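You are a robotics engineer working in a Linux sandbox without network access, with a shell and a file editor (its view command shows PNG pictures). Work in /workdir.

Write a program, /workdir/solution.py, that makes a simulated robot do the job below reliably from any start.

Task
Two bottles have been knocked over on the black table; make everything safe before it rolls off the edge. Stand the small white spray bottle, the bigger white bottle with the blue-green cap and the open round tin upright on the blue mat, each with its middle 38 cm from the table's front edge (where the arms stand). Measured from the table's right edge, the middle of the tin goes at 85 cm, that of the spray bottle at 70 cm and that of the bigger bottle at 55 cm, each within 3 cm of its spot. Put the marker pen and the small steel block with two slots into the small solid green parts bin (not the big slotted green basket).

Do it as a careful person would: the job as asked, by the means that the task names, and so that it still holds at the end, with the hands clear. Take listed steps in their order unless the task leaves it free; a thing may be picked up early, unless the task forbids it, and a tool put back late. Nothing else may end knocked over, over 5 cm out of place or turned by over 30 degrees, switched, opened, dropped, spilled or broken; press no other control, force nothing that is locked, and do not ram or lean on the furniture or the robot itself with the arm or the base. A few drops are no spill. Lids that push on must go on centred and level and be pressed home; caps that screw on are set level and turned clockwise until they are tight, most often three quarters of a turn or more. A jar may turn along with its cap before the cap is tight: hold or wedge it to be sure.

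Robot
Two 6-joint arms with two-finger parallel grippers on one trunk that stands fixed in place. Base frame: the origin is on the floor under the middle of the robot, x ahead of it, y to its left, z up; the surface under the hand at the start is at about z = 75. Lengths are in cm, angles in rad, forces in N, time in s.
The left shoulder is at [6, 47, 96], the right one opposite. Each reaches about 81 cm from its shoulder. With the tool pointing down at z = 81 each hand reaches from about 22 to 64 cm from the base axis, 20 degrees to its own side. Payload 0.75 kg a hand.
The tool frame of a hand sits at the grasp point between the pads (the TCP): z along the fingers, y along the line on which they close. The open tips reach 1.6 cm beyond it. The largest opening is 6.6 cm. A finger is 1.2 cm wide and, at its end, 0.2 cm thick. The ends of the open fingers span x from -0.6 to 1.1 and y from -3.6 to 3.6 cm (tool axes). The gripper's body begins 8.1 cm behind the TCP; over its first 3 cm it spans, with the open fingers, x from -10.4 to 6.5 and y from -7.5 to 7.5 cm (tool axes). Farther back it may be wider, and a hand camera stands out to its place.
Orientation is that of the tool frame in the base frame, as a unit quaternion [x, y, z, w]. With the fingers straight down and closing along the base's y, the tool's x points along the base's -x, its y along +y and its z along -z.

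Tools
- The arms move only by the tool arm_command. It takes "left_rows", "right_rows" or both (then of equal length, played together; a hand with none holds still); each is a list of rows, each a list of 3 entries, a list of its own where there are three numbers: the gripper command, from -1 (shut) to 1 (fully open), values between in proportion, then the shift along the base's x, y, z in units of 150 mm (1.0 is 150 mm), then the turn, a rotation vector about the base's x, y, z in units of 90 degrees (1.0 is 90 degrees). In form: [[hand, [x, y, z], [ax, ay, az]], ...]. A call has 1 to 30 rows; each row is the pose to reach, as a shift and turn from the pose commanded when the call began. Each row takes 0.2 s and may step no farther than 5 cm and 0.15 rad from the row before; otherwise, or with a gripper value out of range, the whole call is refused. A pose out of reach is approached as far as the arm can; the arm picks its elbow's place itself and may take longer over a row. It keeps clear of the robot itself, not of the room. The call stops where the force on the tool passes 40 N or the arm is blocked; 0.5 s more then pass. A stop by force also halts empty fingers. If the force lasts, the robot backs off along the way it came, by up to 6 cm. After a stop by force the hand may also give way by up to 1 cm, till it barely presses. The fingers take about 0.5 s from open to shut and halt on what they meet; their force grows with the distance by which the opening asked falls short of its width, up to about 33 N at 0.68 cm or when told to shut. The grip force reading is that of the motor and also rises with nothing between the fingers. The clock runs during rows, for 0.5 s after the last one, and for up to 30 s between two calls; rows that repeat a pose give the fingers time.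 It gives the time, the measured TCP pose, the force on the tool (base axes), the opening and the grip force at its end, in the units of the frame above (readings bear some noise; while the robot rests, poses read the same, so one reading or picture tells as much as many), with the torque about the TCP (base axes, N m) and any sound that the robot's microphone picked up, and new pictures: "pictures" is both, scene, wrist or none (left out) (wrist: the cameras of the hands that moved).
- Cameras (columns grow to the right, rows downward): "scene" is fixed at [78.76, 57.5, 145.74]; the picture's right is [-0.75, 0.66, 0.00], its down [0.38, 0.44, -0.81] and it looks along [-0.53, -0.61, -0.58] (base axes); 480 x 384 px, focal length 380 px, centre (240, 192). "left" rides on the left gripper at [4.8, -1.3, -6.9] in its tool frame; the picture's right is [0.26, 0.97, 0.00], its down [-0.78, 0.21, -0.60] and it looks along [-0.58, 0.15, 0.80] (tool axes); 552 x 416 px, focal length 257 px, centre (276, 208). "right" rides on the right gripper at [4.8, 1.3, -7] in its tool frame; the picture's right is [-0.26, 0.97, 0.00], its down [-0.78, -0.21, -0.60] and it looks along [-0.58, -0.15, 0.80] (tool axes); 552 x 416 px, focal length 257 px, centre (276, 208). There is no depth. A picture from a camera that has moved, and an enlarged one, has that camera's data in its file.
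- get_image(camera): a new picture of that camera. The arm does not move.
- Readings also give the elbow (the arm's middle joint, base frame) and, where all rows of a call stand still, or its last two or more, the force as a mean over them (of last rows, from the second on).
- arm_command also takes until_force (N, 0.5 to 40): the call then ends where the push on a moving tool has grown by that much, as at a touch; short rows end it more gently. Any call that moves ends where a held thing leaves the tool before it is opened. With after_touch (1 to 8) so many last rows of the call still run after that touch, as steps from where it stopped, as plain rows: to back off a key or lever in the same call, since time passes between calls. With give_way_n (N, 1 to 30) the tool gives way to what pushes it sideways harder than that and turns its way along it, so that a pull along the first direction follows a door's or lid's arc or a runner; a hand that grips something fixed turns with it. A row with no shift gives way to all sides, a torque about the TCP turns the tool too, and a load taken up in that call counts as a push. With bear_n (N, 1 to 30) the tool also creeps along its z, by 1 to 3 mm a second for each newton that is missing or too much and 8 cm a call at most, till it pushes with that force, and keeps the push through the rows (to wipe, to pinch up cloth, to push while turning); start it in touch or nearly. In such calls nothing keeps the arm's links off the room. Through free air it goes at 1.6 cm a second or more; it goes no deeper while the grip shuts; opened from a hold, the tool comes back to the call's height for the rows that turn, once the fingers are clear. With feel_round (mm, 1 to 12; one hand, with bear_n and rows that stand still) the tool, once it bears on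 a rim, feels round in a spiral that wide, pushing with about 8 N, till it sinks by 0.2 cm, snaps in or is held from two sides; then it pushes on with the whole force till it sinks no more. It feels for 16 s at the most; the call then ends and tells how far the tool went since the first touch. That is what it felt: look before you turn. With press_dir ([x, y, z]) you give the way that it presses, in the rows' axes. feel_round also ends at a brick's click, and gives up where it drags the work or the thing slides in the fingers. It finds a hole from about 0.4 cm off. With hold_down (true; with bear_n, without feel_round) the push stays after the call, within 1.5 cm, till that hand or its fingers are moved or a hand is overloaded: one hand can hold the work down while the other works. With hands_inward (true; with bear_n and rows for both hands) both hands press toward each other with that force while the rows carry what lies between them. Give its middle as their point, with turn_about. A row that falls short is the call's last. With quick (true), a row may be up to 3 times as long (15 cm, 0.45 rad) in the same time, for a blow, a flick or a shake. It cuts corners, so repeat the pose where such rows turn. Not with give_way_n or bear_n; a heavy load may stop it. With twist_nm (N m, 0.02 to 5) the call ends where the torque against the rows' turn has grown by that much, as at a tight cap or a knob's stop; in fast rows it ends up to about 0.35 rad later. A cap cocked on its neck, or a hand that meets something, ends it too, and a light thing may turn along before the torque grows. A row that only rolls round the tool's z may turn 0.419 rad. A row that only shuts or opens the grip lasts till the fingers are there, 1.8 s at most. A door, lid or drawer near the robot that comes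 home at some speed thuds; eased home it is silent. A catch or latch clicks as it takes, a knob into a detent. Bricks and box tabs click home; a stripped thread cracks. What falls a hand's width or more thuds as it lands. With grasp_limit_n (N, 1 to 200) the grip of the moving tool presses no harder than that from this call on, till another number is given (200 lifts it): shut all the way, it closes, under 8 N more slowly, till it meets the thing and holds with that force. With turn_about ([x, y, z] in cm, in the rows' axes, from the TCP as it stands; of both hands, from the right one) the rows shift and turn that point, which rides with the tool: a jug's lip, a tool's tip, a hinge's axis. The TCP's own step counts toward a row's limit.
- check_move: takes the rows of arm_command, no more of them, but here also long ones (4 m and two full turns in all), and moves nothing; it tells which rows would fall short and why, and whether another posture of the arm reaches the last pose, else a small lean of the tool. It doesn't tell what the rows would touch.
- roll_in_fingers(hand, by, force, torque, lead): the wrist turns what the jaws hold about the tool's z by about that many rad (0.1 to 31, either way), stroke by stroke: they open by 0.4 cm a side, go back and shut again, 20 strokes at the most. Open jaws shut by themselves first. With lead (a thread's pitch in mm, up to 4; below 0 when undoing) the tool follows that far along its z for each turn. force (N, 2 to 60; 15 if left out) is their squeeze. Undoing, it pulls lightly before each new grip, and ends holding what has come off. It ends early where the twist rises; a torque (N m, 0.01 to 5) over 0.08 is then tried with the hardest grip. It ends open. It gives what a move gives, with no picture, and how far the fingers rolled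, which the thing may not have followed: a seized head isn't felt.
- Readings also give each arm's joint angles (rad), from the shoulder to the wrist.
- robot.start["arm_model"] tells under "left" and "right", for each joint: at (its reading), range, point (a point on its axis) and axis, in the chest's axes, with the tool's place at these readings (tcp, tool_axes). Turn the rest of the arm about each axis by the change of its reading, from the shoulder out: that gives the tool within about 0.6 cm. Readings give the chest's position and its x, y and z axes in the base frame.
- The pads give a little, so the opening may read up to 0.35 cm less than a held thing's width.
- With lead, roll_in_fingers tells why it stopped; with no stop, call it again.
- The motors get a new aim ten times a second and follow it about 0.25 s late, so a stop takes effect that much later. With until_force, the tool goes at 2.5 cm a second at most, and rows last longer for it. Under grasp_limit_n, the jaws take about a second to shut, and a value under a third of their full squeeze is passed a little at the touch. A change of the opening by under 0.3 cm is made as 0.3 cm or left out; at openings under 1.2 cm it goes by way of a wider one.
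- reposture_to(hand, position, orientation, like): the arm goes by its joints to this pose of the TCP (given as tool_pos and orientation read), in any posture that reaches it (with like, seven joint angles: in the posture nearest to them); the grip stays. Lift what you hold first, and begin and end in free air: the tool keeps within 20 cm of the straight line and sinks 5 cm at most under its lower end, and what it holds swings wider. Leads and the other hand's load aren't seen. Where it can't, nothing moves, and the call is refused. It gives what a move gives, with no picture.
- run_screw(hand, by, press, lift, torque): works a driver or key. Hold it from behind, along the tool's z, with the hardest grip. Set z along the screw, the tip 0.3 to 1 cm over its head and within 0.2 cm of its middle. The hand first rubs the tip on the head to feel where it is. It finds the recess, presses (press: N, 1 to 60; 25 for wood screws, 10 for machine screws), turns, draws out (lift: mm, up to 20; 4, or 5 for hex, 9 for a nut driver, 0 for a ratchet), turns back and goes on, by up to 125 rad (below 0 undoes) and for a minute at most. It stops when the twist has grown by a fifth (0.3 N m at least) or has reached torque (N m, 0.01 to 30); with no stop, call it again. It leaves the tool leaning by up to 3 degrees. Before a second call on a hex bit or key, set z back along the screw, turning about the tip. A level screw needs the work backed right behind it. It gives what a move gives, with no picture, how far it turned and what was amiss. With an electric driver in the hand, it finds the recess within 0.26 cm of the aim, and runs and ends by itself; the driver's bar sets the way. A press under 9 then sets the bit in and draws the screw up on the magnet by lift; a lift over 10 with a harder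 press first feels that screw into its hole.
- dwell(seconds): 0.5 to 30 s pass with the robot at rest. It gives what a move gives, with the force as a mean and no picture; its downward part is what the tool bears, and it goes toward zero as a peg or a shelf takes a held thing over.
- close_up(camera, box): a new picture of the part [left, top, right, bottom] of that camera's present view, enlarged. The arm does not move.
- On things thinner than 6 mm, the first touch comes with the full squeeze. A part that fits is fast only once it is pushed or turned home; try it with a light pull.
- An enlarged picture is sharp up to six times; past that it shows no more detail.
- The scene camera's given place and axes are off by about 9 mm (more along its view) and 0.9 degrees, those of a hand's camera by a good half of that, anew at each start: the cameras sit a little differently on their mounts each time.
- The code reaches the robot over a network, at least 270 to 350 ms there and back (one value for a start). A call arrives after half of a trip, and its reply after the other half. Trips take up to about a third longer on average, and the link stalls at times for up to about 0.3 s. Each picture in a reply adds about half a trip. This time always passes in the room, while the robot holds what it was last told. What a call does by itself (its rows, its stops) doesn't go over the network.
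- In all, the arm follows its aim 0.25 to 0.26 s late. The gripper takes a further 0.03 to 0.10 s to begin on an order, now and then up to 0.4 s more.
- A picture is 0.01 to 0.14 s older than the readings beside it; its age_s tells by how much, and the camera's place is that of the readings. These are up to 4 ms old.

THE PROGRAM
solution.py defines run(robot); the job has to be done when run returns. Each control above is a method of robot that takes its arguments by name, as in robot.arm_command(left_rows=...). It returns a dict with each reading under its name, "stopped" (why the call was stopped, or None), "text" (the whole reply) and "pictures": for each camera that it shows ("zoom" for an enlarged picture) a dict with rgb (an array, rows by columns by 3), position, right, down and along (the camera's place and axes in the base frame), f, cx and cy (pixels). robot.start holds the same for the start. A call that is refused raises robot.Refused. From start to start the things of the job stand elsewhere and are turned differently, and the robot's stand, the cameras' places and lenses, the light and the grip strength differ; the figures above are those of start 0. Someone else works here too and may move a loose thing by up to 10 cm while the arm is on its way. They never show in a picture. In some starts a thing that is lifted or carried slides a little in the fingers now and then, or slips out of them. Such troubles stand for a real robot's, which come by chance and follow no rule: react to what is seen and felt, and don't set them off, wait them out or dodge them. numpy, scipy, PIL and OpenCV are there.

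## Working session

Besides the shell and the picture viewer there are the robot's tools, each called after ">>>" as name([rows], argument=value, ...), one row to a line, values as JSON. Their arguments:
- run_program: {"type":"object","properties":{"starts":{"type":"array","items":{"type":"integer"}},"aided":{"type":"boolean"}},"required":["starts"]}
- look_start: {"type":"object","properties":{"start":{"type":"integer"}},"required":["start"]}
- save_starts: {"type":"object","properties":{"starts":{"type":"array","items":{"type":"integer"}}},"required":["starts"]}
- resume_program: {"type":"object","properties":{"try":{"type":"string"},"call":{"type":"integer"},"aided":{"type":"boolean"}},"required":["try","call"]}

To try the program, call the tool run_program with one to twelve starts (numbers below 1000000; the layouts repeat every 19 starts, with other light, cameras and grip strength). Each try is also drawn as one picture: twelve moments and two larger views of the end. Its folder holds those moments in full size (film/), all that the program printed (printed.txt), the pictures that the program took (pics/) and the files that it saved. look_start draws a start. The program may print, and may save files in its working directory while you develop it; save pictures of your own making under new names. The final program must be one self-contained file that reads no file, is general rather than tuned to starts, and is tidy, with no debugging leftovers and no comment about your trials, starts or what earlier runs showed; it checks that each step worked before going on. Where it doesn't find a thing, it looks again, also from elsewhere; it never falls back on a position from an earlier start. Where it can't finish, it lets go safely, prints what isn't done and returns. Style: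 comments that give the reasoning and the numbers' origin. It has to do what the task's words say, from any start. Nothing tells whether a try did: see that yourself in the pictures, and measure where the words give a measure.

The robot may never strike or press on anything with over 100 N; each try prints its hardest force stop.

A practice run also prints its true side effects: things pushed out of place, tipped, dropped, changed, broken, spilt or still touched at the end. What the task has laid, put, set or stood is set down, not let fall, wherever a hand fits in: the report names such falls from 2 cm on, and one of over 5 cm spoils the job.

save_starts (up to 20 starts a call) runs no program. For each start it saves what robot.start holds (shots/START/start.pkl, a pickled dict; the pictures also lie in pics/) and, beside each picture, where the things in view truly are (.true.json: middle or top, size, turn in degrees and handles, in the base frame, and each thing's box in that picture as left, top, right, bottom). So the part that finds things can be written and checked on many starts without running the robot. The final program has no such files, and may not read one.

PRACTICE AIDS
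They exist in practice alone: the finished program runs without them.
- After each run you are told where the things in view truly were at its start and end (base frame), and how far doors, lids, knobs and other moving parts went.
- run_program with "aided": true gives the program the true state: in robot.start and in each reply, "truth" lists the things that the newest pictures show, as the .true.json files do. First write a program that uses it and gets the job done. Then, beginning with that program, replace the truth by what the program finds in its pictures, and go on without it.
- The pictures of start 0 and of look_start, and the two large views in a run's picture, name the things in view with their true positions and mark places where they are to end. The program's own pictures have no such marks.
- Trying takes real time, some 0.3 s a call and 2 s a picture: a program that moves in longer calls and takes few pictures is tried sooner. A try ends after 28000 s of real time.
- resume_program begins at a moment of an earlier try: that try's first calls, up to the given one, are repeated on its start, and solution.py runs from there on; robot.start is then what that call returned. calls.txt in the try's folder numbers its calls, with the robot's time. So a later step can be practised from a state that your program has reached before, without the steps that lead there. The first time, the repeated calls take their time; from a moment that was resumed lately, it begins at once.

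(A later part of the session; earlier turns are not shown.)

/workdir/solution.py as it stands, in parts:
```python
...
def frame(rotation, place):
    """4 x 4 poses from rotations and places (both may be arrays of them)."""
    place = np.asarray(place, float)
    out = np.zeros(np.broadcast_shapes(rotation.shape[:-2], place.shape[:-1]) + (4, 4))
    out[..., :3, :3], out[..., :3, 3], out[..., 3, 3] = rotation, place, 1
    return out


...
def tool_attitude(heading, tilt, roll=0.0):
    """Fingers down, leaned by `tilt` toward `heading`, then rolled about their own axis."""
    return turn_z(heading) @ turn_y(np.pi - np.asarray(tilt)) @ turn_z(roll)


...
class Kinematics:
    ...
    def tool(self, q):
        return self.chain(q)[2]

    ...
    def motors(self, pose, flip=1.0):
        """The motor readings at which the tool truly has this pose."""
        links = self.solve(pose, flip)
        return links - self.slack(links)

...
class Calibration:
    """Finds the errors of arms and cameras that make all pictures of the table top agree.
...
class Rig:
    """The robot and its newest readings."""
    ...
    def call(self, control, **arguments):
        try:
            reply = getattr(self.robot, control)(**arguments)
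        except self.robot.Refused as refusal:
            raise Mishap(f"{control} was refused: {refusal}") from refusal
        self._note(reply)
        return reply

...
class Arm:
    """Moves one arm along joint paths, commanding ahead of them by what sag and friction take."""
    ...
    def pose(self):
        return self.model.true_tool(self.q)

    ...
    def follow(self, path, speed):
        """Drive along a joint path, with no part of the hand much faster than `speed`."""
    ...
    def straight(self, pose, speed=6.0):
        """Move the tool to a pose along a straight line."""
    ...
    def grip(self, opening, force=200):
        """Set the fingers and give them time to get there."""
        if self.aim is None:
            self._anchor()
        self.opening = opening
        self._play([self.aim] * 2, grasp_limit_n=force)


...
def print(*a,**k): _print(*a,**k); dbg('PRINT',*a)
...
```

```bash
cd /workdir && cp solution.py /tmp/sol_dev.py && python - <<'E'
import glob
s=''.join(open(f).read() for f in sorted(glob.glob('/workdir/src/*.py')))
s+='''
np.set_printoptions(precision=2,suppress=True,linewidth=220)
def run(robot):
    rig=Rig(robot); C=Calibration(robot.start); arm=Arm(rig,'left',C.arms['left']); m=arm.model
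    out=open('dbg.txt','w')
    def show(tag,r=None): print(tag,'at',arm.pose[:3,3],'cmd-meas',(m.tool(arm.aim)-m.tool(arm.q))[:3,3] if arm.aim is not None else None,r and r['left_force'],file=out,flush=True)
    P=frame(tool_attitude(np.radians(-40),np.radians(30)),np.array([58,-2,100.]))
    arm.follow(np.linspace(arm.q,m.motors(P),20),15); show('high')
    arm.grip(0.0)
    P[2,3]=80; arm.straight(P); show('low')
    base=m.tool(arm.aim)[:3,3].copy(); tot=0
    def step(dz):
        nonlocal tot
        r=rig.call('arm_command',left_rows=[[-1,[0,0,dz/15],[0,0,0]]]); tot+=dz
        print('tot',tot,'meas',m.tool(arm.q)[:3,3],'cmd-meas',base+[0,0,tot]-m.tool(arm.q)[:3,3],r['left_force'],r['stopped'],file=out,flush=True)
        return r['stopped']
    for k in range(4): step(1)
    for k in range(4): step(-1)
    n=0
    for k in range(11):
        n+=1
        if step(-1): break
    for k in range(n+4): step(1)
    for k in range(4): step(-1)
'''
open('solution.py','w').write(s)
E
```

```text
(no output)
```

>>> run_program(starts=[41])

```text
start 41: the program crashed; ended at 6 s after 3 calls; force stops 0; side effects: none; picture: runs/013_start41/film.png
truly, at the start (base frame, cm): white spray bottle middle [38.5, 10.7, 77.2], turned -57.0 degrees; blue mat top [54.0, 5.0, 75.0], turned -90.0 degrees; refill bottle middle [34.0, -13.2, 82.9], turned -90.0 degrees; cream tin middle [28.3, 23.5, 78.3], turned 117.0 degrees; gauge block middle [39.8, -19.7, 76.0], turned -91.0 degrees; green spare bin middle [27.0, -40.2, 78.7], turned -151.0 degrees; marker pen middle [33.8, 2.4, 75.9], turned 124.0 degrees; refill cap middle [34.0, -13.2, 90.4], turned -90.0 degrees; spray head middle [39.3, 11.2, 77.1], turned -57.0 degrees; spray button middle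 [44.7, 14.7, 77.1], slid to -0.0 (shut 0.0, open 0.5); counter key middle [42.9, -34.0, 80.8], slid to -0.0 (shut 0.0, open 0.6); tally counter middle [42.5, -34.0, 77.3], turned -90.0 degrees
truly, at the end (base frame, cm): white spray bottle middle [38.5, 10.7, 77.2], turned -57.0 degrees; blue mat top [54.0, 5.0, 75.0], turned -90.0 degrees; refill bottle middle [34.0, -13.2, 82.9], turned -90.0 degrees; cream tin middle [28.3, 23.5, 78.3], turned 117.0 degrees; gauge block middle [39.8, -19.7, 76.0], turned -91.0 degrees; green spare bin middle [27.0, -40.2, 78.7], turned -151.0 degrees; marker pen middle [33.8, 2.4, 75.9], turned 124.0 degrees; refill cap middle [34.0, -13.2, 90.4], turned -90.0 degrees; grey clip middle [61.0, -6.1, 75.2], turned 156.0 degrees; grey clip middle [66.3, -2.8, 75.2], turned 164.0 degrees; curved strip middle [68.2, -0.8, 75.5], turned -147.0 degrees; grey clip middle [65.2, -7.1, 75.2], turned 132.0 degrees; grey clip middle [59.5, -10.8, 75.2], turned 17.0 degrees; grey clip middle [67.0, -4.9, 75.2], turned -21.0 degrees; grey clip middle [67.9, -3.4, 75.2], turned 59.0 degrees; grey clip middle [61.6, -10.4, 75.2], turned -9.0 degrees
truly, parts that move: spray button slides from 0 (shut) to 5 (open) mm: -0 at the start, -0 to -0 on the way, -0 at the end; counter key slides from 0 (shut) to 6 (open) mm: -0 at the start, -0 to -0 on the way, -0 at the end
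Traceback (most recent call last):
  File "solution.py", line 1870, in run
    P[2,3]=80; arm.straight(P); show('low')
               ~~~~~~~~~~~~^^^
  File "solution.py", line 1076, in straight
    raise Mishap(f"a straight move is out of the {self.hand} arm's range")
<run_path>.Mishap: a straight move is out of the left arm's range
```

```bash
cd /workdir && cat runs/013_start41/dbg.txt
```

```text
high at [54.94  1.16 98.36] cmd-meas [ 0.29 -0.14  1.31] None
```

```bash
cd /workdir && sed -i 's/np.radians(-40),np.radians(30)),np.array(\[58,-2,100.\])/np.radians(-47),np.radians(35)),np.array([51,-4,95.])/' solution.py && grep -n "51,-4" solution.py
```

```text
1867:    P=frame(tool_attitude(np.radians(-47),np.radians(35)),np.array([51,-4,95.]))
```

>>> run_program(starts=[41])

```text
start 41: the program ran to its end; ended at 38 s after 30 calls; force stops 1, the hardest at 40 N; side effects: none; picture: runs/014_start41/film.png
truly, at the start (base frame, cm): white spray bottle middle [38.5, 10.7, 77.2], turned -57.0 degrees; blue mat top [54.0, 5.0, 75.0], turned -90.0 degrees; refill bottle middle [34.0, -13.2, 82.9], turned -90.0 degrees; cream tin middle [28.3, 23.5, 78.3], turned 117.0 degrees; gauge block middle [39.8, -19.7, 76.0], turned -91.0 degrees; green spare bin middle [27.0, -40.2, 78.7], turned -151.0 degrees; marker pen middle [33.8, 2.4, 75.9], turned 124.0 degrees; refill cap middle [34.0, -13.2, 90.4], turned -90.0 degrees; spray head middle [39.3, 11.2, 77.1], turned -57.0 degrees; spray button middle [44.7, 14.7, 77.1], slid to -0.0 (shut 0.0, open 0.5); counter key middle [42.9, -34.0, 80.8], slid to -0.0 (shut 0.0, open 0.6); tally counter middle [42.5, -34.0, 77.3], turned -90.0 degrees
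truly, at the end (base frame, cm): white spray bottle middle [38.5, 10.7, 77.2], turned -57.0 degrees; blue mat top [54.0, 5.0, 75.0], turned -90.0 degrees; refill bottle middle [34.0, -13.2, 82.9], turned -90.0 degrees; cream tin middle [28.3, 23.5, 78.3], turned 117.0 degrees; gauge block middle [39.8, -19.7, 76.0], turned -91.0 degrees; green spare bin middle [27.0, -40.2, 78.7], turned -151.0 degrees; marker pen middle [33.8, 2.4, 75.9], turned 124.0 degrees; grey clip middle [61.0, -6.1, 75.2], turned 156.0 degrees; grey clip middle [59.5, -10.8, 75.2], turned 17.0 degrees; grey clip middle [58.9, -13.1, 75.2], turned 148.0 degrees; grey clip middle [61.6, -10.4, 75.2], turned -9.0 degrees; grey clip middle [61.5, -12.3, 75.2], turned 113.0 degrees; grey clip middle [57.6, -15.4, 75.2], turned -145.0 degrees; grey clip middle [62.9, -11.2, 75.5], turned -168.0 degrees; grey clip middle [64.1, -10.0, 75.5], turned -7.0 degrees; grey clip middle [65.2, -7.1, 75.2], turned 132.0 degrees
truly, parts that move: spray button slides from 0 (shut) to 5 (open) mm: -0 at the start, -0 to -0 on the way, -0 at the end; counter key slides from 0 (shut) to 6 (open) mm: -0 at the start, -0 to -0 on the way, -0 at the end
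```

```bash
cd /workdir && cat runs/014_start41/dbg.txt
```

```text
high at [51.11 -3.85 94.89] cmd-meas [ 0.29 -0.22  1.32] None
low at [51.15 -3.71 79.97] cmd-meas [ 0.14 -0.27  0.58] None
tot 1 meas [51.04 -3.57 79.79] cmd-meas [ 0.25 -0.41  1.76] [-3.5, 4.3, 0.6] None
tot 2 meas [50.85 -3.45 79.75] cmd-meas [ 0.45 -0.52  2.8 ] [-10.5, 10.4, -2.5] None
tot 3 meas [50.65 -3.22 79.61] cmd-meas [ 0.64 -0.76  3.93] [0.1, 0.0, -7.7] None
tot 4 meas [50.64 -3.18 80.42] cmd-meas [ 0.66 -0.79  4.13] [-1.6, 2.8, -7.5] None
tot 3 meas [50.74 -3.31 80.59] cmd-meas [ 0.55 -0.67  2.96] [-5.6, 6.0, -2.3] None
tot 2 meas [51.02 -3.6  80.85] cmd-meas [ 0.27 -0.37  1.7 ] [11.3, -10.5, 0.7] None
tot 1 meas [51.19 -3.82 80.99] cmd-meas [ 0.1  -0.16  0.55] [3.9, -4.2, 4.9] None
tot 0 meas [51.07 -3.69 79.43] cmd-meas [ 0.22 -0.28  1.12] [-7.6, 8.6, 4.9] None
tot -1 meas [51.17 -3.79 78.85] cmd-meas [ 0.12 -0.18  0.7 ] [2.8, -3.3, 5.5] None
tot -2 meas [51.06 -3.68 77.57] cmd-meas [ 0.23 -0.3   0.97] [-9.0, 9.7, 5.5] None
tot -3 meas [51.04 -3.67 76.79] cmd-meas [ 0.25 -0.3   0.76] [-12.3, 13.3, 8.9] None
tot -4 meas [51.23 -3.9  76.88] cmd-meas [ 0.07 -0.08 -0.34] [-12.3, 14.2, 15.3] None
tot -5 meas [51.11 -4.38 76.87] cmd-meas [ 0.19  0.4  -1.33] [11.2, -16.6, 0.7] stopped in row 1 (left hand): the force on the tool passed its limit at 40 N (the readings are from after the stop); the commanded pose is now the measured one
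tot -4 meas [51.01 -4.29 76.84] cmd-meas [ 0.28  0.31 -0.3 ] [17.8, -21.0, -7.9] None
tot -3 meas [50.93 -3.97 77.02] cmd-meas [ 0.36 -0.01  0.52] [11.7, -13.8, -9.1] None
tot -2 meas [50.93 -3.95 78.01] cmd-meas [ 0.36 -0.03  0.53] [8.9, -11.8, -8.6] None
tot -1 meas [50.96 -3.97 78.99] cmd-meas [ 0.33 -0.01  0.56] [9.1, -12.3, -9.2] None
tot 0 meas [50.93 -3.95 79.68] cmd-meas [ 0.36 -0.03  0.87] [-0.9, 3.1, -8.5] None
tot 1 meas [50.94 -3.95 80.48] cmd-meas [ 0.35 -0.03  1.07] [-3.0, 1.1, -8.5] None
tot 2 meas [51.03 -4.03 81.44] cmd-meas [0.27 0.05 1.1 ] [-2.7, 2.1, -7.2] None
tot 3 meas [51.11 -4.05 82.59] cmd-meas [0.18 0.07 0.95] [7.4, -8.8, -7.5] None
tot 4 meas [51.1  -4.06 83.45] cmd-meas [0.19 0.09 1.09] [-2.1, 1.1, -8.6] None
tot 3 meas [51.39 -4.2  83.7 ] cmd-meas [-0.1   0.22 -0.16] [17.0, -18.3, -2.2] None
tot 2 meas [51.5  -4.33 83.71] cmd-meas [-0.21  0.36 -1.16] [10.5, -12.2, 1.0] None
tot 1 meas [51.64 -4.47 83.71] cmd-meas [-0.35  0.49 -2.17] [2.6, -4.8, 4.6] None
tot 0 meas [51.61 -4.45 83.11] cmd-meas [-0.32  0.47 -2.57] [4.0, -5.6, 5.1] None
```

```bash
cd /workdir && cat > solution.py <<'E'
import numpy as np
def run(robot):
    out=open('dbg.txt','w'); tot=0
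    def step(dz):
        nonlocal tot
        r=robot.arm_command(left_rows=[[-1,[0,0,dz/15],[0,0,0]]]); tot+=dz
        odd=[l for l in r['text'].splitlines() if l.strip() and not l.startswith(('left_','right_','chest','clock','left joints'))]
        print('tot %.1f'%tot,r['clock'],r['left_tool_pos'],'%.2f'%(r['left_tool_pos'][2]-tot),r['left_joint angles'],r['left_force'],odd,file=out,flush=True)
    for rep in range(2):
        for k in range(6): step(1)
        for k in range(6): step(-1)
    for k in range(4): step(0)
E
```

```text
(no output)
```

>>> resume_program(try="011_start41", call=93)

```text
start 41: the program ran to its end; ended at 208 s after 28 calls; force stops 0; side effects: refill is still touched; picture: runs/015_start41/film.png
truly, at the start (base frame, cm): white spray bottle middle [38.5, 10.7, 77.2], turned -57.0 degrees; blue mat top [54.0, 5.0, 75.0], turned -90.0 degrees; refill bottle middle [34.0, -13.2, 82.9], turned -90.0 degrees; cream tin middle [28.3, 23.5, 78.3], turned 117.0 degrees; gauge block middle [39.8, -19.7, 76.0], turned -91.0 degrees; green spare bin middle [27.0, -40.2, 78.7], turned -151.0 degrees; marker pen middle [33.8, 2.4, 75.9], turned 124.0 degrees; refill cap middle [34.0, -13.2, 90.4], turned -90.0 degrees; spray head middle [39.3, 11.2, 77.1], turned -57.0 degrees; spray button middle [44.7, 14.7, 77.1], slid to -0.0 (shut 0.0, open 0.5); counter key middle [42.9, -34.0, 80.8], slid to -0.0 (shut 0.0, open 0.6); tally counter middle [42.5, -34.0, 77.3], turned -90.0 degrees
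truly, at the end (base frame, cm): white spray bottle middle [51.6, 8.6, 80.4], turned -120.0 degrees; blue mat top [54.0, 5.0, 75.0], turned -90.0 degrees; refill bottle middle [51.5, -6.5, 85.0], turned -75.0 degrees; cream tin middle [28.3, 23.5, 78.3], turned 117.0 degrees; gauge block middle [39.8, -19.7, 76.0], turned -91.0 degrees; green spare bin middle [27.0, -40.2, 78.7], turned -151.0 degrees; marker pen middle [33.8, 2.4, 75.9], turned 124.0 degrees; refill cap middle [51.6, -6.7, 92.5], turned -75.0 degrees; spray button middle [51.6, 8.6, 87.8], slid to -0.0 (shut 0.0, open 0.5); spray head middle [51.6, 8.6, 81.3], turned -120.0 degrees; grey clip middle [59.5, -10.8, 75.2], turned 17.0 degrees; grey clip middle [57.6, -15.4, 75.2], turned -145.0 degrees; grey clip middle [61.5, -12.3, 75.2], turned 113.0 degrees; grey clip middle [61.0, -14.4, 75.7], turned 140.0 degrees; grey clip middle [62.9, -11.2, 75.5], turned -168.0 degrees; grey clip middle [64.1, -10.0, 75.5], turned -7.0 degrees
truly, parts that move: spray button slides from 0 (shut) to 5 (open) mm: -0 at the start, -0 to -0 on the way, -0 at the end; counter key slides from 0 (shut) to 6 (open) mm: -0 at the start, -0 to -0 on the way, -0 at the end; parts scale tare button slides from 0 (shut) to 2 (open) mm: -0 at the start, -0 to -0 on the way, -0 at the end; reset knob turns from 0 (shut) to 360 (open) degrees: -0 at the start, -0 to -0 on the way, -0 at the end
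```

```bash
cd /workdir && cat runs/015*/dbg.txt
```

```text
tot 1.0 178.9 [51.22, -7.38, 90.09] 89.09 [0.855, 0.974, 0.0, 0.677, 0.106, 0.805, -0.34] [-20.8, 25.3, -3.9] []
tot 2.0 180.0 [51.19, -7.37, 90.7] 88.70 [0.855, 0.974, 0.0, 0.654, 0.103, 0.834, -0.337] [-19.1, 22.2, -5.7] []
tot 3.0 181.2 [51.22, -7.46, 92.05] 89.05 [0.857, 0.974, 0.0, 0.613, 0.101, 0.871, -0.333] [-22.8, 25.3, -6.4] []
tot 4.0 182.2 [51.21, -7.5, 93.1] 89.10 [0.857, 0.974, 0.0, 0.579, 0.098, 0.904, -0.33] [-22.6, 27.0, -6.8] []
tot 5.0 183.5 [51.24, -7.53, 94.18] 89.18 [0.857, 0.977, 0.0, 0.536, 0.096, 0.941, -0.326] [-5.1, 5.7, -0.4] []
tot 6.0 184.5 [51.19, -7.48, 95.27] 89.27 [0.857, 0.979, 0.0, 0.496, 0.093, 0.979, -0.319] [-22.3, 26.0, -7.4] []
tot 5.0 185.6 [51.28, -7.52, 94.4] 89.40 [0.857, 0.983, 0.0, 0.52, 0.093, 0.953, -0.319] [7.8, -8.2, 2.9] []
tot 4.0 186.6 [51.32, -7.49, 93.16] 89.16 [0.857, 0.983, 0.0, 0.559, 0.093, 0.918, -0.319] [8.9, -10.3, 2.9] []
tot 3.0 187.7 [51.23, -7.39, 91.33] 88.33 [0.857, 0.984, 0.0, 0.613, 0.096, 0.873, -0.325] [14.5, -16.1, 2.0] []
tot 2.0 188.8 [51.24, -7.46, 90.76] 88.76 [0.857, 0.984, 0.0, 0.634, 0.098, 0.846, -0.33] [11.3, -12.5, 1.7] []
tot 1.0 189.8 [51.3, -7.49, 90.15] 89.15 [0.857, 0.984, 0.0, 0.656, 0.101, 0.819, -0.335] [9.3, -10.6, 2.3] []
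tot 0.0 190.8 [51.25, -7.42, 89.17] 89.17 [0.857, 0.984, 0.0, 0.688, 0.105, 0.785, -0.34] [8.8, -10.0, 2.7] []
tot 1.0 191.9 [51.16, -7.41, 89.53] 88.53 [0.857, 0.984, 0.0, 0.674, 0.105, 0.808, -0.34] [-17.9, 21.5, -5.8] []
tot 2.0 193.0 [51.16, -7.44, 90.22] 88.22 [0.857, 0.984, 0.0, 0.649, 0.103, 0.833, -0.339] [-10.3, 11.0, -4.7] []
tot 3.0 194.1 [51.18, -7.46, 91.18] 88.18 [0.857, 0.984, 0.0, 0.618, 0.099, 0.866, -0.333] [-17.1, 18.7, -7.1] []
tot 4.0 195.2 [51.18, -7.46, 92.19] 88.19 [0.857, 0.984, 0.0, 0.585, 0.096, 0.899, -0.326] [-15.9, 19.7, -7.2] []
tot 5.0 196.2 [51.14, -7.47, 93.31] 88.31 [0.857, 0.983, 0.0, 0.55, 0.096, 0.934, -0.325] [-18.4, 20.3, -8.7] []
tot 6.0 197.3 [51.17, -7.54, 95.25] 89.25 [0.857, 0.983, 0.0, 0.492, 0.094, 0.979, -0.321] [-22.0, 25.7, -6.8] []
tot 5.0 198.3 [51.3, -7.62, 94.66] 89.66 [0.857, 0.984, 0.0, 0.508, 0.093, 0.956, -0.319] [4.8, -6.7, 3.6] []
tot 4.0 199.4 [51.21, -7.46, 92.32] 88.32 [0.857, 0.986, 0.0, 0.574, 0.094, 0.908, -0.323] [13.3, -16.5, 0.9] []
tot 3.0 200.5 [51.27, -7.55, 91.87] 88.87 [0.857, 0.986, 0.0, 0.593, 0.098, 0.883, -0.328] [10.9, -13.1, 2.8] []
tot 2.0 201.5 [51.28, -7.55, 90.9] 88.90 [0.857, 0.988, 0.0, 0.623, 0.101, 0.85, -0.333] [9.6, -11.9, 2.9] []
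tot 1.0 202.6 [51.29, -7.48, 89.9] 88.90 [0.857, 0.988, 0.0, 0.656, 0.103, 0.815, -0.337] [9.7, -12.3, 1.3] []
tot 0.0 203.6 [51.28, -7.49, 89.23] 89.23 [0.857, 0.988, 0.0, 0.681, 0.106, 0.789, -0.342] [3.0, -2.7, 2.0] []
tot 0.0 204.6 [51.28, -7.49, 89.2] 89.20 [0.857, 0.988, 0.0, 0.681, 0.106, 0.787, -0.342] [1.8, -2.9, 0.9] []
tot 0.0 205.6 [51.29, -7.49, 89.16] 89.16 [0.857, 0.99, 0.0, 0.681, 0.106, 0.787, -0.342] [0.7, -1.2, 1.5] []
tot 0.0 206.7 [51.29, -7.49, 89.13] 89.13 [0.857, 0.99, 0.0, 0.681, 0.106, 0.787, -0.342] [0.8, -0.1, 1.9] []
tot 0.0 207.9 [51.28, -7.49, 89.11] 89.11 [0.857, 0.99, 0.0, 0.682, 0.106, 0.787, -0.342] [0.4, -0.1, 1.2] []
```

```bash
cd /workdir && cat > solution.py <<'E'
import numpy as np
def run(robot):
    out=open('dbg.txt','w'); tot=0
    u=np.array([45.2,-54.4,0]); u/=np.linalg.norm(u); ax=np.cross(u,[0,0,1])
    def step(a):
        nonlocal tot
        sh=a*np.cross(ax,[45.2,-54.4,-6])
        r=robot.arm_command(left_rows=[[-1,(sh/15).tolist(),(a*ax/(np.pi/2)).tolist()]]); tot+=a
        odd=[l for l in r['text'].splitlines() if l.strip() and not l.startswith(('left_','right_','chest','clock','left joints'))]
        print('tot %.3f'%tot,r['clock'],r['left_tool_pos'],'%.3f'%(r['left_joint angles'][1]+tot),r['left_joint angles'],odd,file=out,flush=True)
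    for rep in range(3):
        for k in range(5): step(.02)
        for k in range(5): step(-.02)
E
```

```text
(no output)
```

>>> resume_program(try="011_start41", call=93)

```text
start 41: the program ran to its end; ended at 211 s after 30 calls; force stops 1, the hardest at 40 N; side effects: refill is still touched; picture: runs/016_start41/film.png
truly, at the start (base frame, cm): white spray bottle middle [38.5, 10.7, 77.2], turned -57.0 degrees; blue mat top [54.0, 5.0, 75.0], turned -90.0 degrees; refill bottle middle [34.0, -13.2, 82.9], turned -90.0 degrees; cream tin middle [28.3, 23.5, 78.3], turned 117.0 degrees; gauge block middle [39.8, -19.7, 76.0], turned -91.0 degrees; green spare bin middle [27.0, -40.2, 78.7], turned -151.0 degrees; marker pen middle [33.8, 2.4, 75.9], turned 124.0 degrees; refill cap middle [34.0, -13.2, 90.4], turned -90.0 degrees; spray head middle [39.3, 11.2, 77.1], turned -57.0 degrees; spray button middle [44.7, 14.7, 77.1], slid to -0.0 (shut 0.0, open 0.5); counter key middle [42.9, -34.0, 80.8], slid to -0.0 (shut 0.0, open 0.6); tally counter middle [42.5, -34.0, 77.3], turned -90.0 degrees
truly, at the end (base frame, cm): white spray bottle middle [51.6, 8.6, 80.4], turned -120.0 degrees; blue mat top [54.0, 5.0, 75.0], turned -90.0 degrees; refill bottle middle [51.8, -6.8, 83.0], turned -75.0 degrees; cream tin middle [28.3, 23.5, 78.3], turned 117.0 degrees; gauge block middle [39.8, -19.7, 76.0], turned -91.0 degrees; green spare bin middle [27.0, -40.2, 78.7], turned -151.0 degrees; marker pen middle [33.8, 2.4, 75.9], turned 124.0 degrees; refill cap middle [51.9, -7.1, 90.5], turned -75.0 degrees; grey clip middle [59.5, -10.8, 75.2], turned 17.0 degrees; grey clip middle [61.0, -6.1, 75.2], turned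 156.0 degrees; grey clip middle [57.6, -15.4, 75.2], turned -145.0 degrees; spray button middle [51.6, 8.6, 87.8], slid to -0.0 (shut 0.0, open 0.5); spray head middle [51.6, 8.6, 81.3], turned -120.0 degrees; grey clip middle [61.5, -12.3, 75.2], turned 113.0 degrees; grey clip middle [61.0, -14.4, 75.7], turned 140.0 degrees; grey clip middle [62.9, -11.2, 75.5], turned -168.0 degrees
truly, parts that move: spray button slides from 0 (shut) to 5 (open) mm: -0 at the start, -0 to -0 on the way, -0 at the end; counter key slides from 0 (shut) to 6 (open) mm: -0 at the start, -0 to -0 on the way, -0 at the end
```

```bash
cd /workdir && cat runs/016*/dbg.txt
```

```text
tot 0.020 179.0 [51.19, -7.39, 89.45] 0.994 [0.855, 0.974, 0.0, 0.703, 0.112, 0.775, -0.346] []
tot 0.040 180.3 [51.37, -7.53, 90.28] 1.014 [0.857, 0.974, 0.0, 0.681, 0.105, 0.791, -0.342] []
tot 0.060 181.4 [51.46, -7.66, 90.82] 1.032 [0.857, 0.972, 0.0, 0.667, 0.105, 0.794, -0.342] []
tot 0.080 182.4 [51.49, -7.77, 91.35] 1.052 [0.857, 0.972, 0.0, 0.654, 0.106, 0.801, -0.342] []
tot 0.100 183.6 [51.59, -7.94, 93.09] 1.051 [0.857, 0.951, 0.0, 0.649, 0.108, 0.799, -0.342] []
tot 0.080 184.6 [51.42, -7.88, 92.28] 1.029 [0.857, 0.949, 0.0, 0.672, 0.117, 0.785, -0.347] []
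tot 0.060 185.7 [51.4, -7.76, 92.21] 1.009 [0.857, 0.949, 0.0, 0.674, 0.112, 0.789, -0.347] []
tot 0.040 186.7 [51.42, -7.78, 92.2] 0.989 [0.855, 0.949, 0.0, 0.675, 0.112, 0.785, -0.347] []
tot 0.020 187.8 [51.28, -7.61, 91.27] 0.973 [0.855, 0.953, 0.0, 0.693, 0.113, 0.78, -0.347] []
tot -0.000 188.8 [51.22, -7.51, 89.87] 0.970 [0.855, 0.97, 0.0, 0.698, 0.112, 0.777, -0.347] []
tot 0.020 189.9 [51.2, -7.52, 89.92] 0.990 [0.857, 0.97, 0.0, 0.696, 0.113, 0.778, -0.347] []
tot 0.040 190.9 [51.29, -7.57, 90.35] 1.010 [0.857, 0.97, 0.0, 0.684, 0.11, 0.785, -0.347] []
tot 0.060 192.0 [51.38, -7.74, 91.05] 1.030 [0.857, 0.97, 0.0, 0.665, 0.11, 0.796, -0.347] []
tot 0.080 193.1 [51.44, -7.78, 91.3] 1.049 [0.857, 0.969, 0.0, 0.66, 0.11, 0.799, -0.347] []
tot 0.100 194.4 [51.63, -8.01, 92.98] 1.058 [0.857, 0.958, 0.0, 0.637, 0.108, 0.805, -0.339] []
tot 0.080 196.0 [51.57, -7.92, 92.51] 1.038 [0.857, 0.958, 0.0, 0.651, 0.11, 0.798, -0.339] []
tot 0.060 197.1 [51.46, -7.75, 91.05] 1.030 [0.857, 0.97, 0.0, 0.667, 0.11, 0.789, -0.34] []
tot 0.040 198.2 [51.35, -7.62, 89.57] 1.031 [0.855, 0.991, 0.0, 0.665, 0.11, 0.796, -0.34] []
tot 0.020 199.2 [51.25, -7.52, 87.7] 1.038 [0.855, 1.018, 0.0, 0.665, 0.11, 0.792, -0.34] []
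tot -0.000 200.3 [51.2, -7.46, 87.1] 1.026 [0.855, 1.026, 0.0, 0.665, 0.11, 0.791, -0.34] []
tot 0.020 201.4 [51.23, -7.47, 87.3] 1.046 [0.857, 1.026, 0.0, 0.658, 0.105, 0.798, -0.34] []
tot 0.040 202.6 [51.24, -7.62, 87.7] 1.066 [0.857, 1.026, 0.0, 0.648, 0.112, 0.805, -0.344] []
tot 0.060 203.6 [51.23, -7.54, 87.61] 1.086 [0.857, 1.026, 0.0, 0.649, 0.108, 0.805, -0.346] []
tot 0.080 204.7 [51.44, -7.62, 88.5] 1.096 [0.857, 1.016, 0.0, 0.648, 0.101, 0.801, -0.335] []
tot 0.100 205.7 [51.56, -7.93, 89.81] 1.111 [0.857, 1.011, 0.0, 0.62, 0.106, 0.815, -0.335] []
tot 0.080 206.9 [51.49, -7.73, 89.34] 1.087 [0.857, 1.007, 0.0, 0.642, 0.105, 0.803, -0.335] ['stops so far: 1, the hardest at 40 N', 'stopped in row 1 (left hand): the force on the tool passed its limit at 40 N (the readings are from after the stop); the commanded pose is now the measured one']
tot 0.060 208.0 [51.53, -7.8, 89.07] 1.078 [0.857, 1.018, 0.0, 0.628, 0.106, 0.808, -0.335] ['stops so far: 1, the hardest at 40 N']
tot 0.040 209.0 [51.42, -7.69, 87.49] 1.084 [0.855, 1.044, 0.0, 0.621, 0.106, 0.815, -0.337] ['stops so far: 1, the hardest at 40 N']
tot 0.020 210.0 [51.46, -7.7, 87.1] 1.069 [0.855, 1.049, 0.0, 0.621, 0.106, 0.808, -0.337] ['stops so far: 1, the hardest at 40 N']
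tot -0.000 211.0 [51.6, -7.85, 87.09] 1.059 [0.855, 1.059, 0.0, 0.602, 0.106, 0.812, -0.337] ['stops so far: 1, the hardest at 40 N']
```

```bash
cd /workdir && echo "def run(robot): robot.dwell(seconds=0.5)" > solution.py && grep -n "MOVE\|HAND" runs/011_start38/dbg.txt | head; grep -n " 132.0 \| 127.0 " runs/011_start38/calls.txt; sed -n 95,135p runs/011_start38/dbg.txt | cut -c1-150; cat src/40_shapes.py | sed -n 1,172p
```

```text
58:  85.2 MOVE spray bottle [46.66 -1.8  77.22] lying left cost 2.7 t130 open 6.6 stop [38.   -0.28 77.22]
84: 132.0     fit HAND spray bottle left 0.53/72 [0.87 0.08 1.37] 4 deg
123: 161.9 MOVE spray bottle [38.04 -0.64 77.22] lying left cost 2.4 t80 open 6.6 stop None
153: 194.9     fit HAND spray bottle left 0.59/70 [0.   0.03 0.29] 2 deg
183: 209.4 MOVE bigger bottle [ 38.75 -18.06  83.1 ] upright right cost 0.5 t60 open 6.6 stop None
214: 244.5     fit HAND bigger bottle right 0.65/85 [0.08 0.03 0.07] 2 deg
240: 257.0 MOVE tin [32.81 27.1  78.3 ] upright left cost 0.6 t0 open 2.5 stop None
267: 288.2     fit HAND tin left 0.71/116 [ 0.01 -0.16  0.01] 1 deg
290: 300.0 MOVE marker pen [26.38 -1.6  75.85] lying right cost 1.3 t90 open 3.9 stop None
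316: 331.3     fit HAND marker pen right 0.83/75 [-0.22  0.09  0.12] 0 deg
57:57 127.0 s arm_command
61:61 132.0 s arm_command
 139.1       l 1 at [37.25  0.36 80.85] miss [-0.01  0.41 -0.49] gap 4.12 F [0.2, -2.4, 4.6]
 140.1       l 1 at [37.2   0.44 80.17] miss [-0.06  0.49 -0.67] gap 4.12 F [-1.7, 1.5, 5.1]
 141.1       l 1 at [37.2   0.46 79.56] miss [-0.06  0.51 -0.78] gap 4.12 F [-0.9, 1.9, 4.1]
 142.1       l 1 at [37.21  0.45 79.12] miss [-0.05  0.49 -0.72] gap 4.12 F [-2.8, 2.4, 3.9]
 143.1       l 1 at [37.22  0.43 78.67] miss [-0.05  0.48 -0.67] gap 4.12 F [-1.5, 2.3, 4.8]
 144.1       l 1 at [37.13  0.56 77.91] miss [-0.13  0.61 -0.93] gap 4.12 F [-5.4, 10.6, 4.7]
 145.1       l 1 at [37.15  0.59 77.33] miss [-0.11  0.64 -1.01] gap 4.12 F [-6.7, 14.6, 6.1]
 146.2       l 1 at [37.22  0.48 77.15] miss [-0.04  0.53 -0.69] gap 4.12 F [-5.2, 10.1, 6.9]
 147.2       l 1 at [37.3   0.47 77.12] miss [ 0.04  0.51 -0.22] gap 4.12 F [-8.9, 15.5, 11.8]
 148.2       l 1 at [37.64 -0.31 77.08] miss [ 0.38 -0.27  0.24] gap 4.13 F [-6.8, 16.0, 8.5]
 149.2       l 1 at [37.76 -0.42 77.07] miss [ 0.5  -0.38  0.73] gap 4.12 F [-7.0, 15.8, 12.1]
 150.3       l 1 at [37.9  -0.56 77.04] miss [ 0.64 -0.52  1.2 ] gap 4.13 F [-7.2, 15.4, 15.8]
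 152.6       l 2 at [37.92 -0.63 77.09] miss [ 0.66 -0.58  1.26] gap 6.6 F [-1.1, 2.1, 0.1]
 155.1       l 8 at [31.83 -0.75 84.13] miss [-0.19 -0.14  0.24] gap 6.6 F [5.9, -17.5, -7.1]
 155.1   PIC 30 watch ['zoom']
 155.1     fit  bigger bottle scene 0.81/70 [-0.12 -0.05 -0.  ] 0 deg
 155.1     fit  tin scene 0.84/83 [-0.1   0.05  0.  ] 0 deg
 155.1     fit  marker pen scene 0.68/42 [-0.03 -0.09  0.  ] 0 deg
 155.1     fit  steel block scene 0.86/39 [ 0.   -0.02  0.  ] 0 deg
 155.1     fit  parts bin scene 0.77/171 [-0.22 -0.01 -0.  ] 1 deg
 158.7       l 11 at [ 30.32   1.91 102.17] miss [ 0.18 -0.12  1.02] gap 6.6 F [1.1, -1.7, -7.0]
 158.7   PIC 31 locate ['left']
 158.7   PIC 32 locate ['zoom']
 161.9       l 7 at [26.14  9.38 97.79] miss [0.01 0.17 0.39] gap 6.6 F [6.3, -14.3, -0.3]
 161.9   PIC 33 locate ['left']
 161.9   PIC 34 locate ['zoom']
 161.9     search spray bottle 4 0.89/274[38.  -0.6 77.2] 0.63/269[33.4 -0.7 77.2] 0.56/263[31.8 -0.7 77.2]
 161.9 NOTE spray bottle [38.04 -0.64 77.22] lying placed False [55.86  3.95]
 161.9 MOVE spray bottle [38.04 -0.64 77.22] lying left cost 2.4 t80 open 6.6 stop None
 166.9       l 10 at [40.66  1.02 86.53] miss [ 0.28 -0.02 -0.  ] gap 6.6 F [-18.2, 19.8, -1.3]
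 168.1       l 2 at [40.62  1.   86.4 ] miss [ 0.25 -0.04 -0.13] gap 6.6 F [-18.9, 19.3, -0.6]
 169.2       l 1 at [40.41  1.14 86.86] miss [0.03 0.1  0.32] gap 6.6 F [19.7, -21.7, -2.8]
 170.2       l 1 at [40.33  1.33 86.05] miss [-0.04  0.29 -0.49] gap 6.6 F [-18.3, 18.9, -1.2]
 171.2       l 1 at [40.46  1.23 86.61] miss [0.08 0.19 0.08] gap 6.6 F [-0.3, 1.1, -7.3]
 171.2   PIC 35 approach ['left']
 171.2     fit  spray bottle left 0.86/59 [-0.13  0.    0.  ] 0 deg
 171.2     fit  bigger bottle left 0.55/11 [ 0.18 -0.21  0.  ] 0 deg
 173.2       l 3 at [39.66  0.67 83.8 ] miss [-0.08  0.15  0.18] gap 6.6 F [1.3, -1.5, 5.4]
 174.2       l 1 at [39.57  0.62 83.47] miss [-0.16  0.1  -0.15] gap 6.6 F [-5.3, 7.1, 4.5]
 175.2       l 1 at [39.58  0.61 83.36] miss [-0.15  0.09 -0.26] gap 6.6 F [-17.2, 20.0, 0.8]
 176.3       l 1 at [39.64  0.38 83.36] miss [-0.1  -0.14 -0.26] gap 6.6 F [-4.3, 5.8, 2.4]
# ---------------------------------------------------------------------------------- the things
@dataclass
class Solid:
    """A box, or a cylinder about its z, for keeping clear of."""
    pose: np.ndarray
    half: np.ndarray
    round: bool = False

    def moved(self, pose):
        return Solid(pose @ self.pose, self.half, self.round)

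    def distance(self, points):
        """Distance of points from the surface; negative inside."""
        x, y, z = np.moveaxis(np.abs((points - self.pose[:3, 3]) @ self.pose[:3, :3]), -1, 0)
        beyond = [np.hypot(x, y) - self.half[0]] if self.round else [x - self.half[0], y - self.half[1]]
        beyond.append(z - self.half[2])
        outside = np.sqrt(sum(np.maximum(each, 0) ** 2 for each in beyond))
        return outside + np.minimum(np.maximum.reduce(beyond), 0)

    def hides(self, eye, points):
        """Which points lie behind it, or behind the box around it, as seen from `eye`."""
        start, ends = (eye - self.pose[:3, 3]) @ self.pose[:3, :3], (points - self.pose[:3, 3]) @ self.pose[:3, :3]
        shares = (np.array([[-self.half], [self.half]]) - start) / (ends - start + 1e-9)
        enter, leave = shares.min(0).max(-1), shares.max(0).min(-1)
        return (enter < leave) & (enter < 1) & (leave > 0)

    def points(self, spacing=1.2):
        points = skin(cuboid(*np.column_stack([-self.half, self.half])), spacing)
        if self.round:
            points[:, :2] *= (self.half[0] / np.maximum(length(points[:, :2]), self.half[0]))[:, None]
        return carry(self.pose, points)


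def solid_around(points, round_=False):
    low, high = points.reshape(-1, 3).min(0), points.reshape(-1, 3).max(0)
    return Solid(frame(np.eye(3), (low + high) / 2), (high - low) / 2, round_)


@dataclass
class Part:
    """A convex piece of a thing and its colour; None if its edges show too faintly to be of use."""
    points: np.ndarray
    colour: str
    round: bool = False
    facing: np.ndarray = None  # for a flat patch, the side from which it is seen


def turned(colour, *profile, facing=None):
    """A part that is round about z, from (radius, height) pairs."""
    spokes = turn_z(np.linspace(0, 2 * np.pi, 32, endpoint=False))[:, :, 0]
    return Part(np.concatenate([radius * spokes + height * UP for radius, height in profile]), colour, True, facing)


def square(colour, x, y, z, facing=None):
    return Part(cuboid(x, y, z).reshape(-1, 3), colour, False, facing)


def holds(tilts, heights, beyonds, cost, sides=(0.0,)):
    """Ways to hold a thing: the tool's poses in its frame, and how unwelcome each is.

    The fingers close along the thing's y. `tilt` is the angle, in degrees, between them and its
    axis, and the point aimed at lies `beyond` the TCP, so that the tips can stay off the table.
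    """
    poses, costs = [], []
    for tilt, height, beyond, side, roll in itertools.product(tilts, heights, beyonds, sides, (0, np.pi)):
        attitude = tool_attitude(0.0, np.radians(tilt), roll)
        poses.append(frame(attitude, [0, side, height] - beyond * attitude[:, 2]))
        costs.append(cost(tilt, height, beyond))
    return np.array(poses), np.array(costs)


@dataclass(eq=False)
class Shape:
    """What a thing is like. Its frame is at its middle, with z along its axis or upward."""
    name: str
    parts: list
    stances: tuple  # how it can rest on the table
    width: float = 0.0  # between the fingers
    grasps: tuple = None
    marks: list = field(default_factory=list)  # parts that only serve to recognise it

    def __post_init__(self):
        self.round = self.parts[0].round
        self.height = max(part.points[:, 2].max() for part in self.parts)
        self.radius = self.parts[0].points[:, 0].max()
        for part in self.parts + self.marks:
            part.points = part.points - self.height / 2 * UP
        if self.grasps:
            self.grasps = shifted(self.grasps[0], -self.height / 2 * UP), self.grasps[1]
        self.visible = [part for part in self.parts + self.marks if part.colour]
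        self.solids = [solid_around(part.points, part.round) for part in self.parts]
        self.points = np.concatenate([solid.points() for solid in self.solids])

    def resting(self, stance, x, y, yaw=0.0):
        """Its pose on the table; lying, its top points toward `yaw` and its x points down."""
        if stance == "lying":
            return frame(turn_z(yaw) @ turn_y(np.pi / 2), [x, y, TABLE_Z + self.radius])
        return frame(turn_z(yaw), [x, y, TABLE_Z + self.height / 2])


# The sizes below were measured on scaled pictures of the things.
SPRAY = Shape(
    "spray bottle",
    [turned("white", (2.22, 0), (2.22, 8.5), (1.9, 9.4), (1.3, 10.0)),
     turned("white", (1.3, 10.0), (1.3, 11.3)),
     turned("white", (0.9, 11.3), (0.9, 12.1), (0.72, 13.8))],
    ("upright", "lying"), width=4.44,
    grasps=holds(range(20, 131, 10), (5.0, 6.3, 7.6), (0.0, 0.6),
                 lambda tilt, height, beyond: 0.2 * abs(height - 6) + 0.5 * beyond + 0.03 * max(40 - tilt, 0)))
REFILL = Shape(
    "bigger bottle",
    [turned("white", (2.9, 0), (2.9, 11.7), (2.6, 13.0), (2.0, 13.7), (1.15, 14.5)),
     turned("teal", (1.37, 14.75), (1.37, 16.2))],
    ("upright", "lying"), width=5.8,
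    grasps=holds(range(20, 131, 10), (7.5, 9.0, 10.5), (0.0,),
                 lambda tilt, height, beyond: 0.2 * abs(height - 8.5) + 0.03 * max(40 - tilt, 0)))
# The tin is wider than the hand opens, so it is pinched by its wall, one finger inside.
TIN = Shape(
    "tin", [turned("cream", (3.65, 0), (3.65, 6.6))], ("upright", "lying"), width=0.3,
    grasps=holds(range(0, 51, 10), (6.0,), (0.0,), lambda tilt, height, beyond: (tilt / 25) ** 2, (-3.5, 3.5)),
    marks=[turned("black", (3.35, 6.6), facing=UP)])  # its dark opening
PEN = Shape(
    "marker pen",
    [turned("white", (0.85, 0.9), (0.85, 8.6)),
     turned("black", (0.9, 8.6), (0.9, 13.5)),
     turned("black", (0.75, 0), (0.75, 0.9))],
    ("lying",), width=1.7,
    grasps=holds(range(70, 111, 10), (3.5, 5.0, 6.5, 8.0, 9.5), (0.9, 1.05),
                 lambda tilt, height, beyond: 0.25 * abs(height - 6.5) + 6 * (beyond - 0.9) + 0.04 * abs(tilt - 90)))
# The block is heavy, so it is held at its middle only.
BLOCK = Shape(
    "steel block", [square(None, (-3.5, 3.5), (-2, 2), (0, 2))], ("upright",), width=4.0,
    grasps=holds(range(0, 31, 10), (1.0,), (0.85, 1.15), lambda tilt, height, beyond: 0.04 * tilt + beyond - 0.85),
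    marks=[square("white", (-3.5, 3.5), (-2, 2), (2, 2), UP),  # its bright top and the two slots
           square("black", (-2.3, -0.9), (-0.2, 0.2), (2, 2), UP), square("black", (0.9, 2.3), (-0.2, 0.2), (2, 2), UP)])
# The bin has a low front wall between two posts, and a ledge along the top of its back wall.
BIN_FLOOR, BIN_INSIDE = 0.4, np.array([5.0, 8.0])
BIN = Shape(
    "parts bin",
    [square("green", (-5.5, -5.05), (-8.5, 8.5), (0, 7.5)), square("green", (5.05, 5.5), (-8.5, 8.5), (0, 7.5)),
     square("green", (-5.5, 5.5), (8.1, 8.5), (0, 7.5)), square("green", (-5.5, 5.5), (7.3, 8.5), (6.9, 7.5)),
     square("green", (-5.5, 5.5), (-8.5, -8.1), (0, 4.3)),
     square("green", (-5.5, -4.0), (-8.5, -8.1), (0, 7.5)), square("green", (4.0, 5.5), (-8.5, -8.1), (0, 7.5))],
    ("upright",),
    marks=[square("green", (-5.4, 5.4), (-8.4, 8.4), (0, BIN_FLOOR)),  # its floor and its label
           square("white", (-3.25, 3.25), (-8.5, -8.5), (0.65, 3.1), np.array([0, -1, 0]))])


@dataclass(eq=False)
class Thing:
    shape: Shape
    pose: np.ndarray = None  # None while it is not known
    spot: np.ndarray = None  # where it is to stand; None if it goes into the bin
    placed: bool = False
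    hint: np.ndarray = None  # where to look first while its pose is not known
    searches: int = 0  # for it, in vain and in a row
    alarms: int = 0  # how often it seemed to be gone but was not
    tries: int = 0

    def lose(self, near=None):
        """Forget its pose; it is thought to be near there, or near the place given."""
        if self.pose is not None or near is not None:
            self.hint = self.pose[:3, 3] if near is None else near
        self.pose, self.placed = None, False

    def solids(self):
        return [solid.moved(self.pose) for solid in self.shape.solids]

    def stance(self):
        return "upright" if self.pose[2, 2] > 0.7 else "lying"
```

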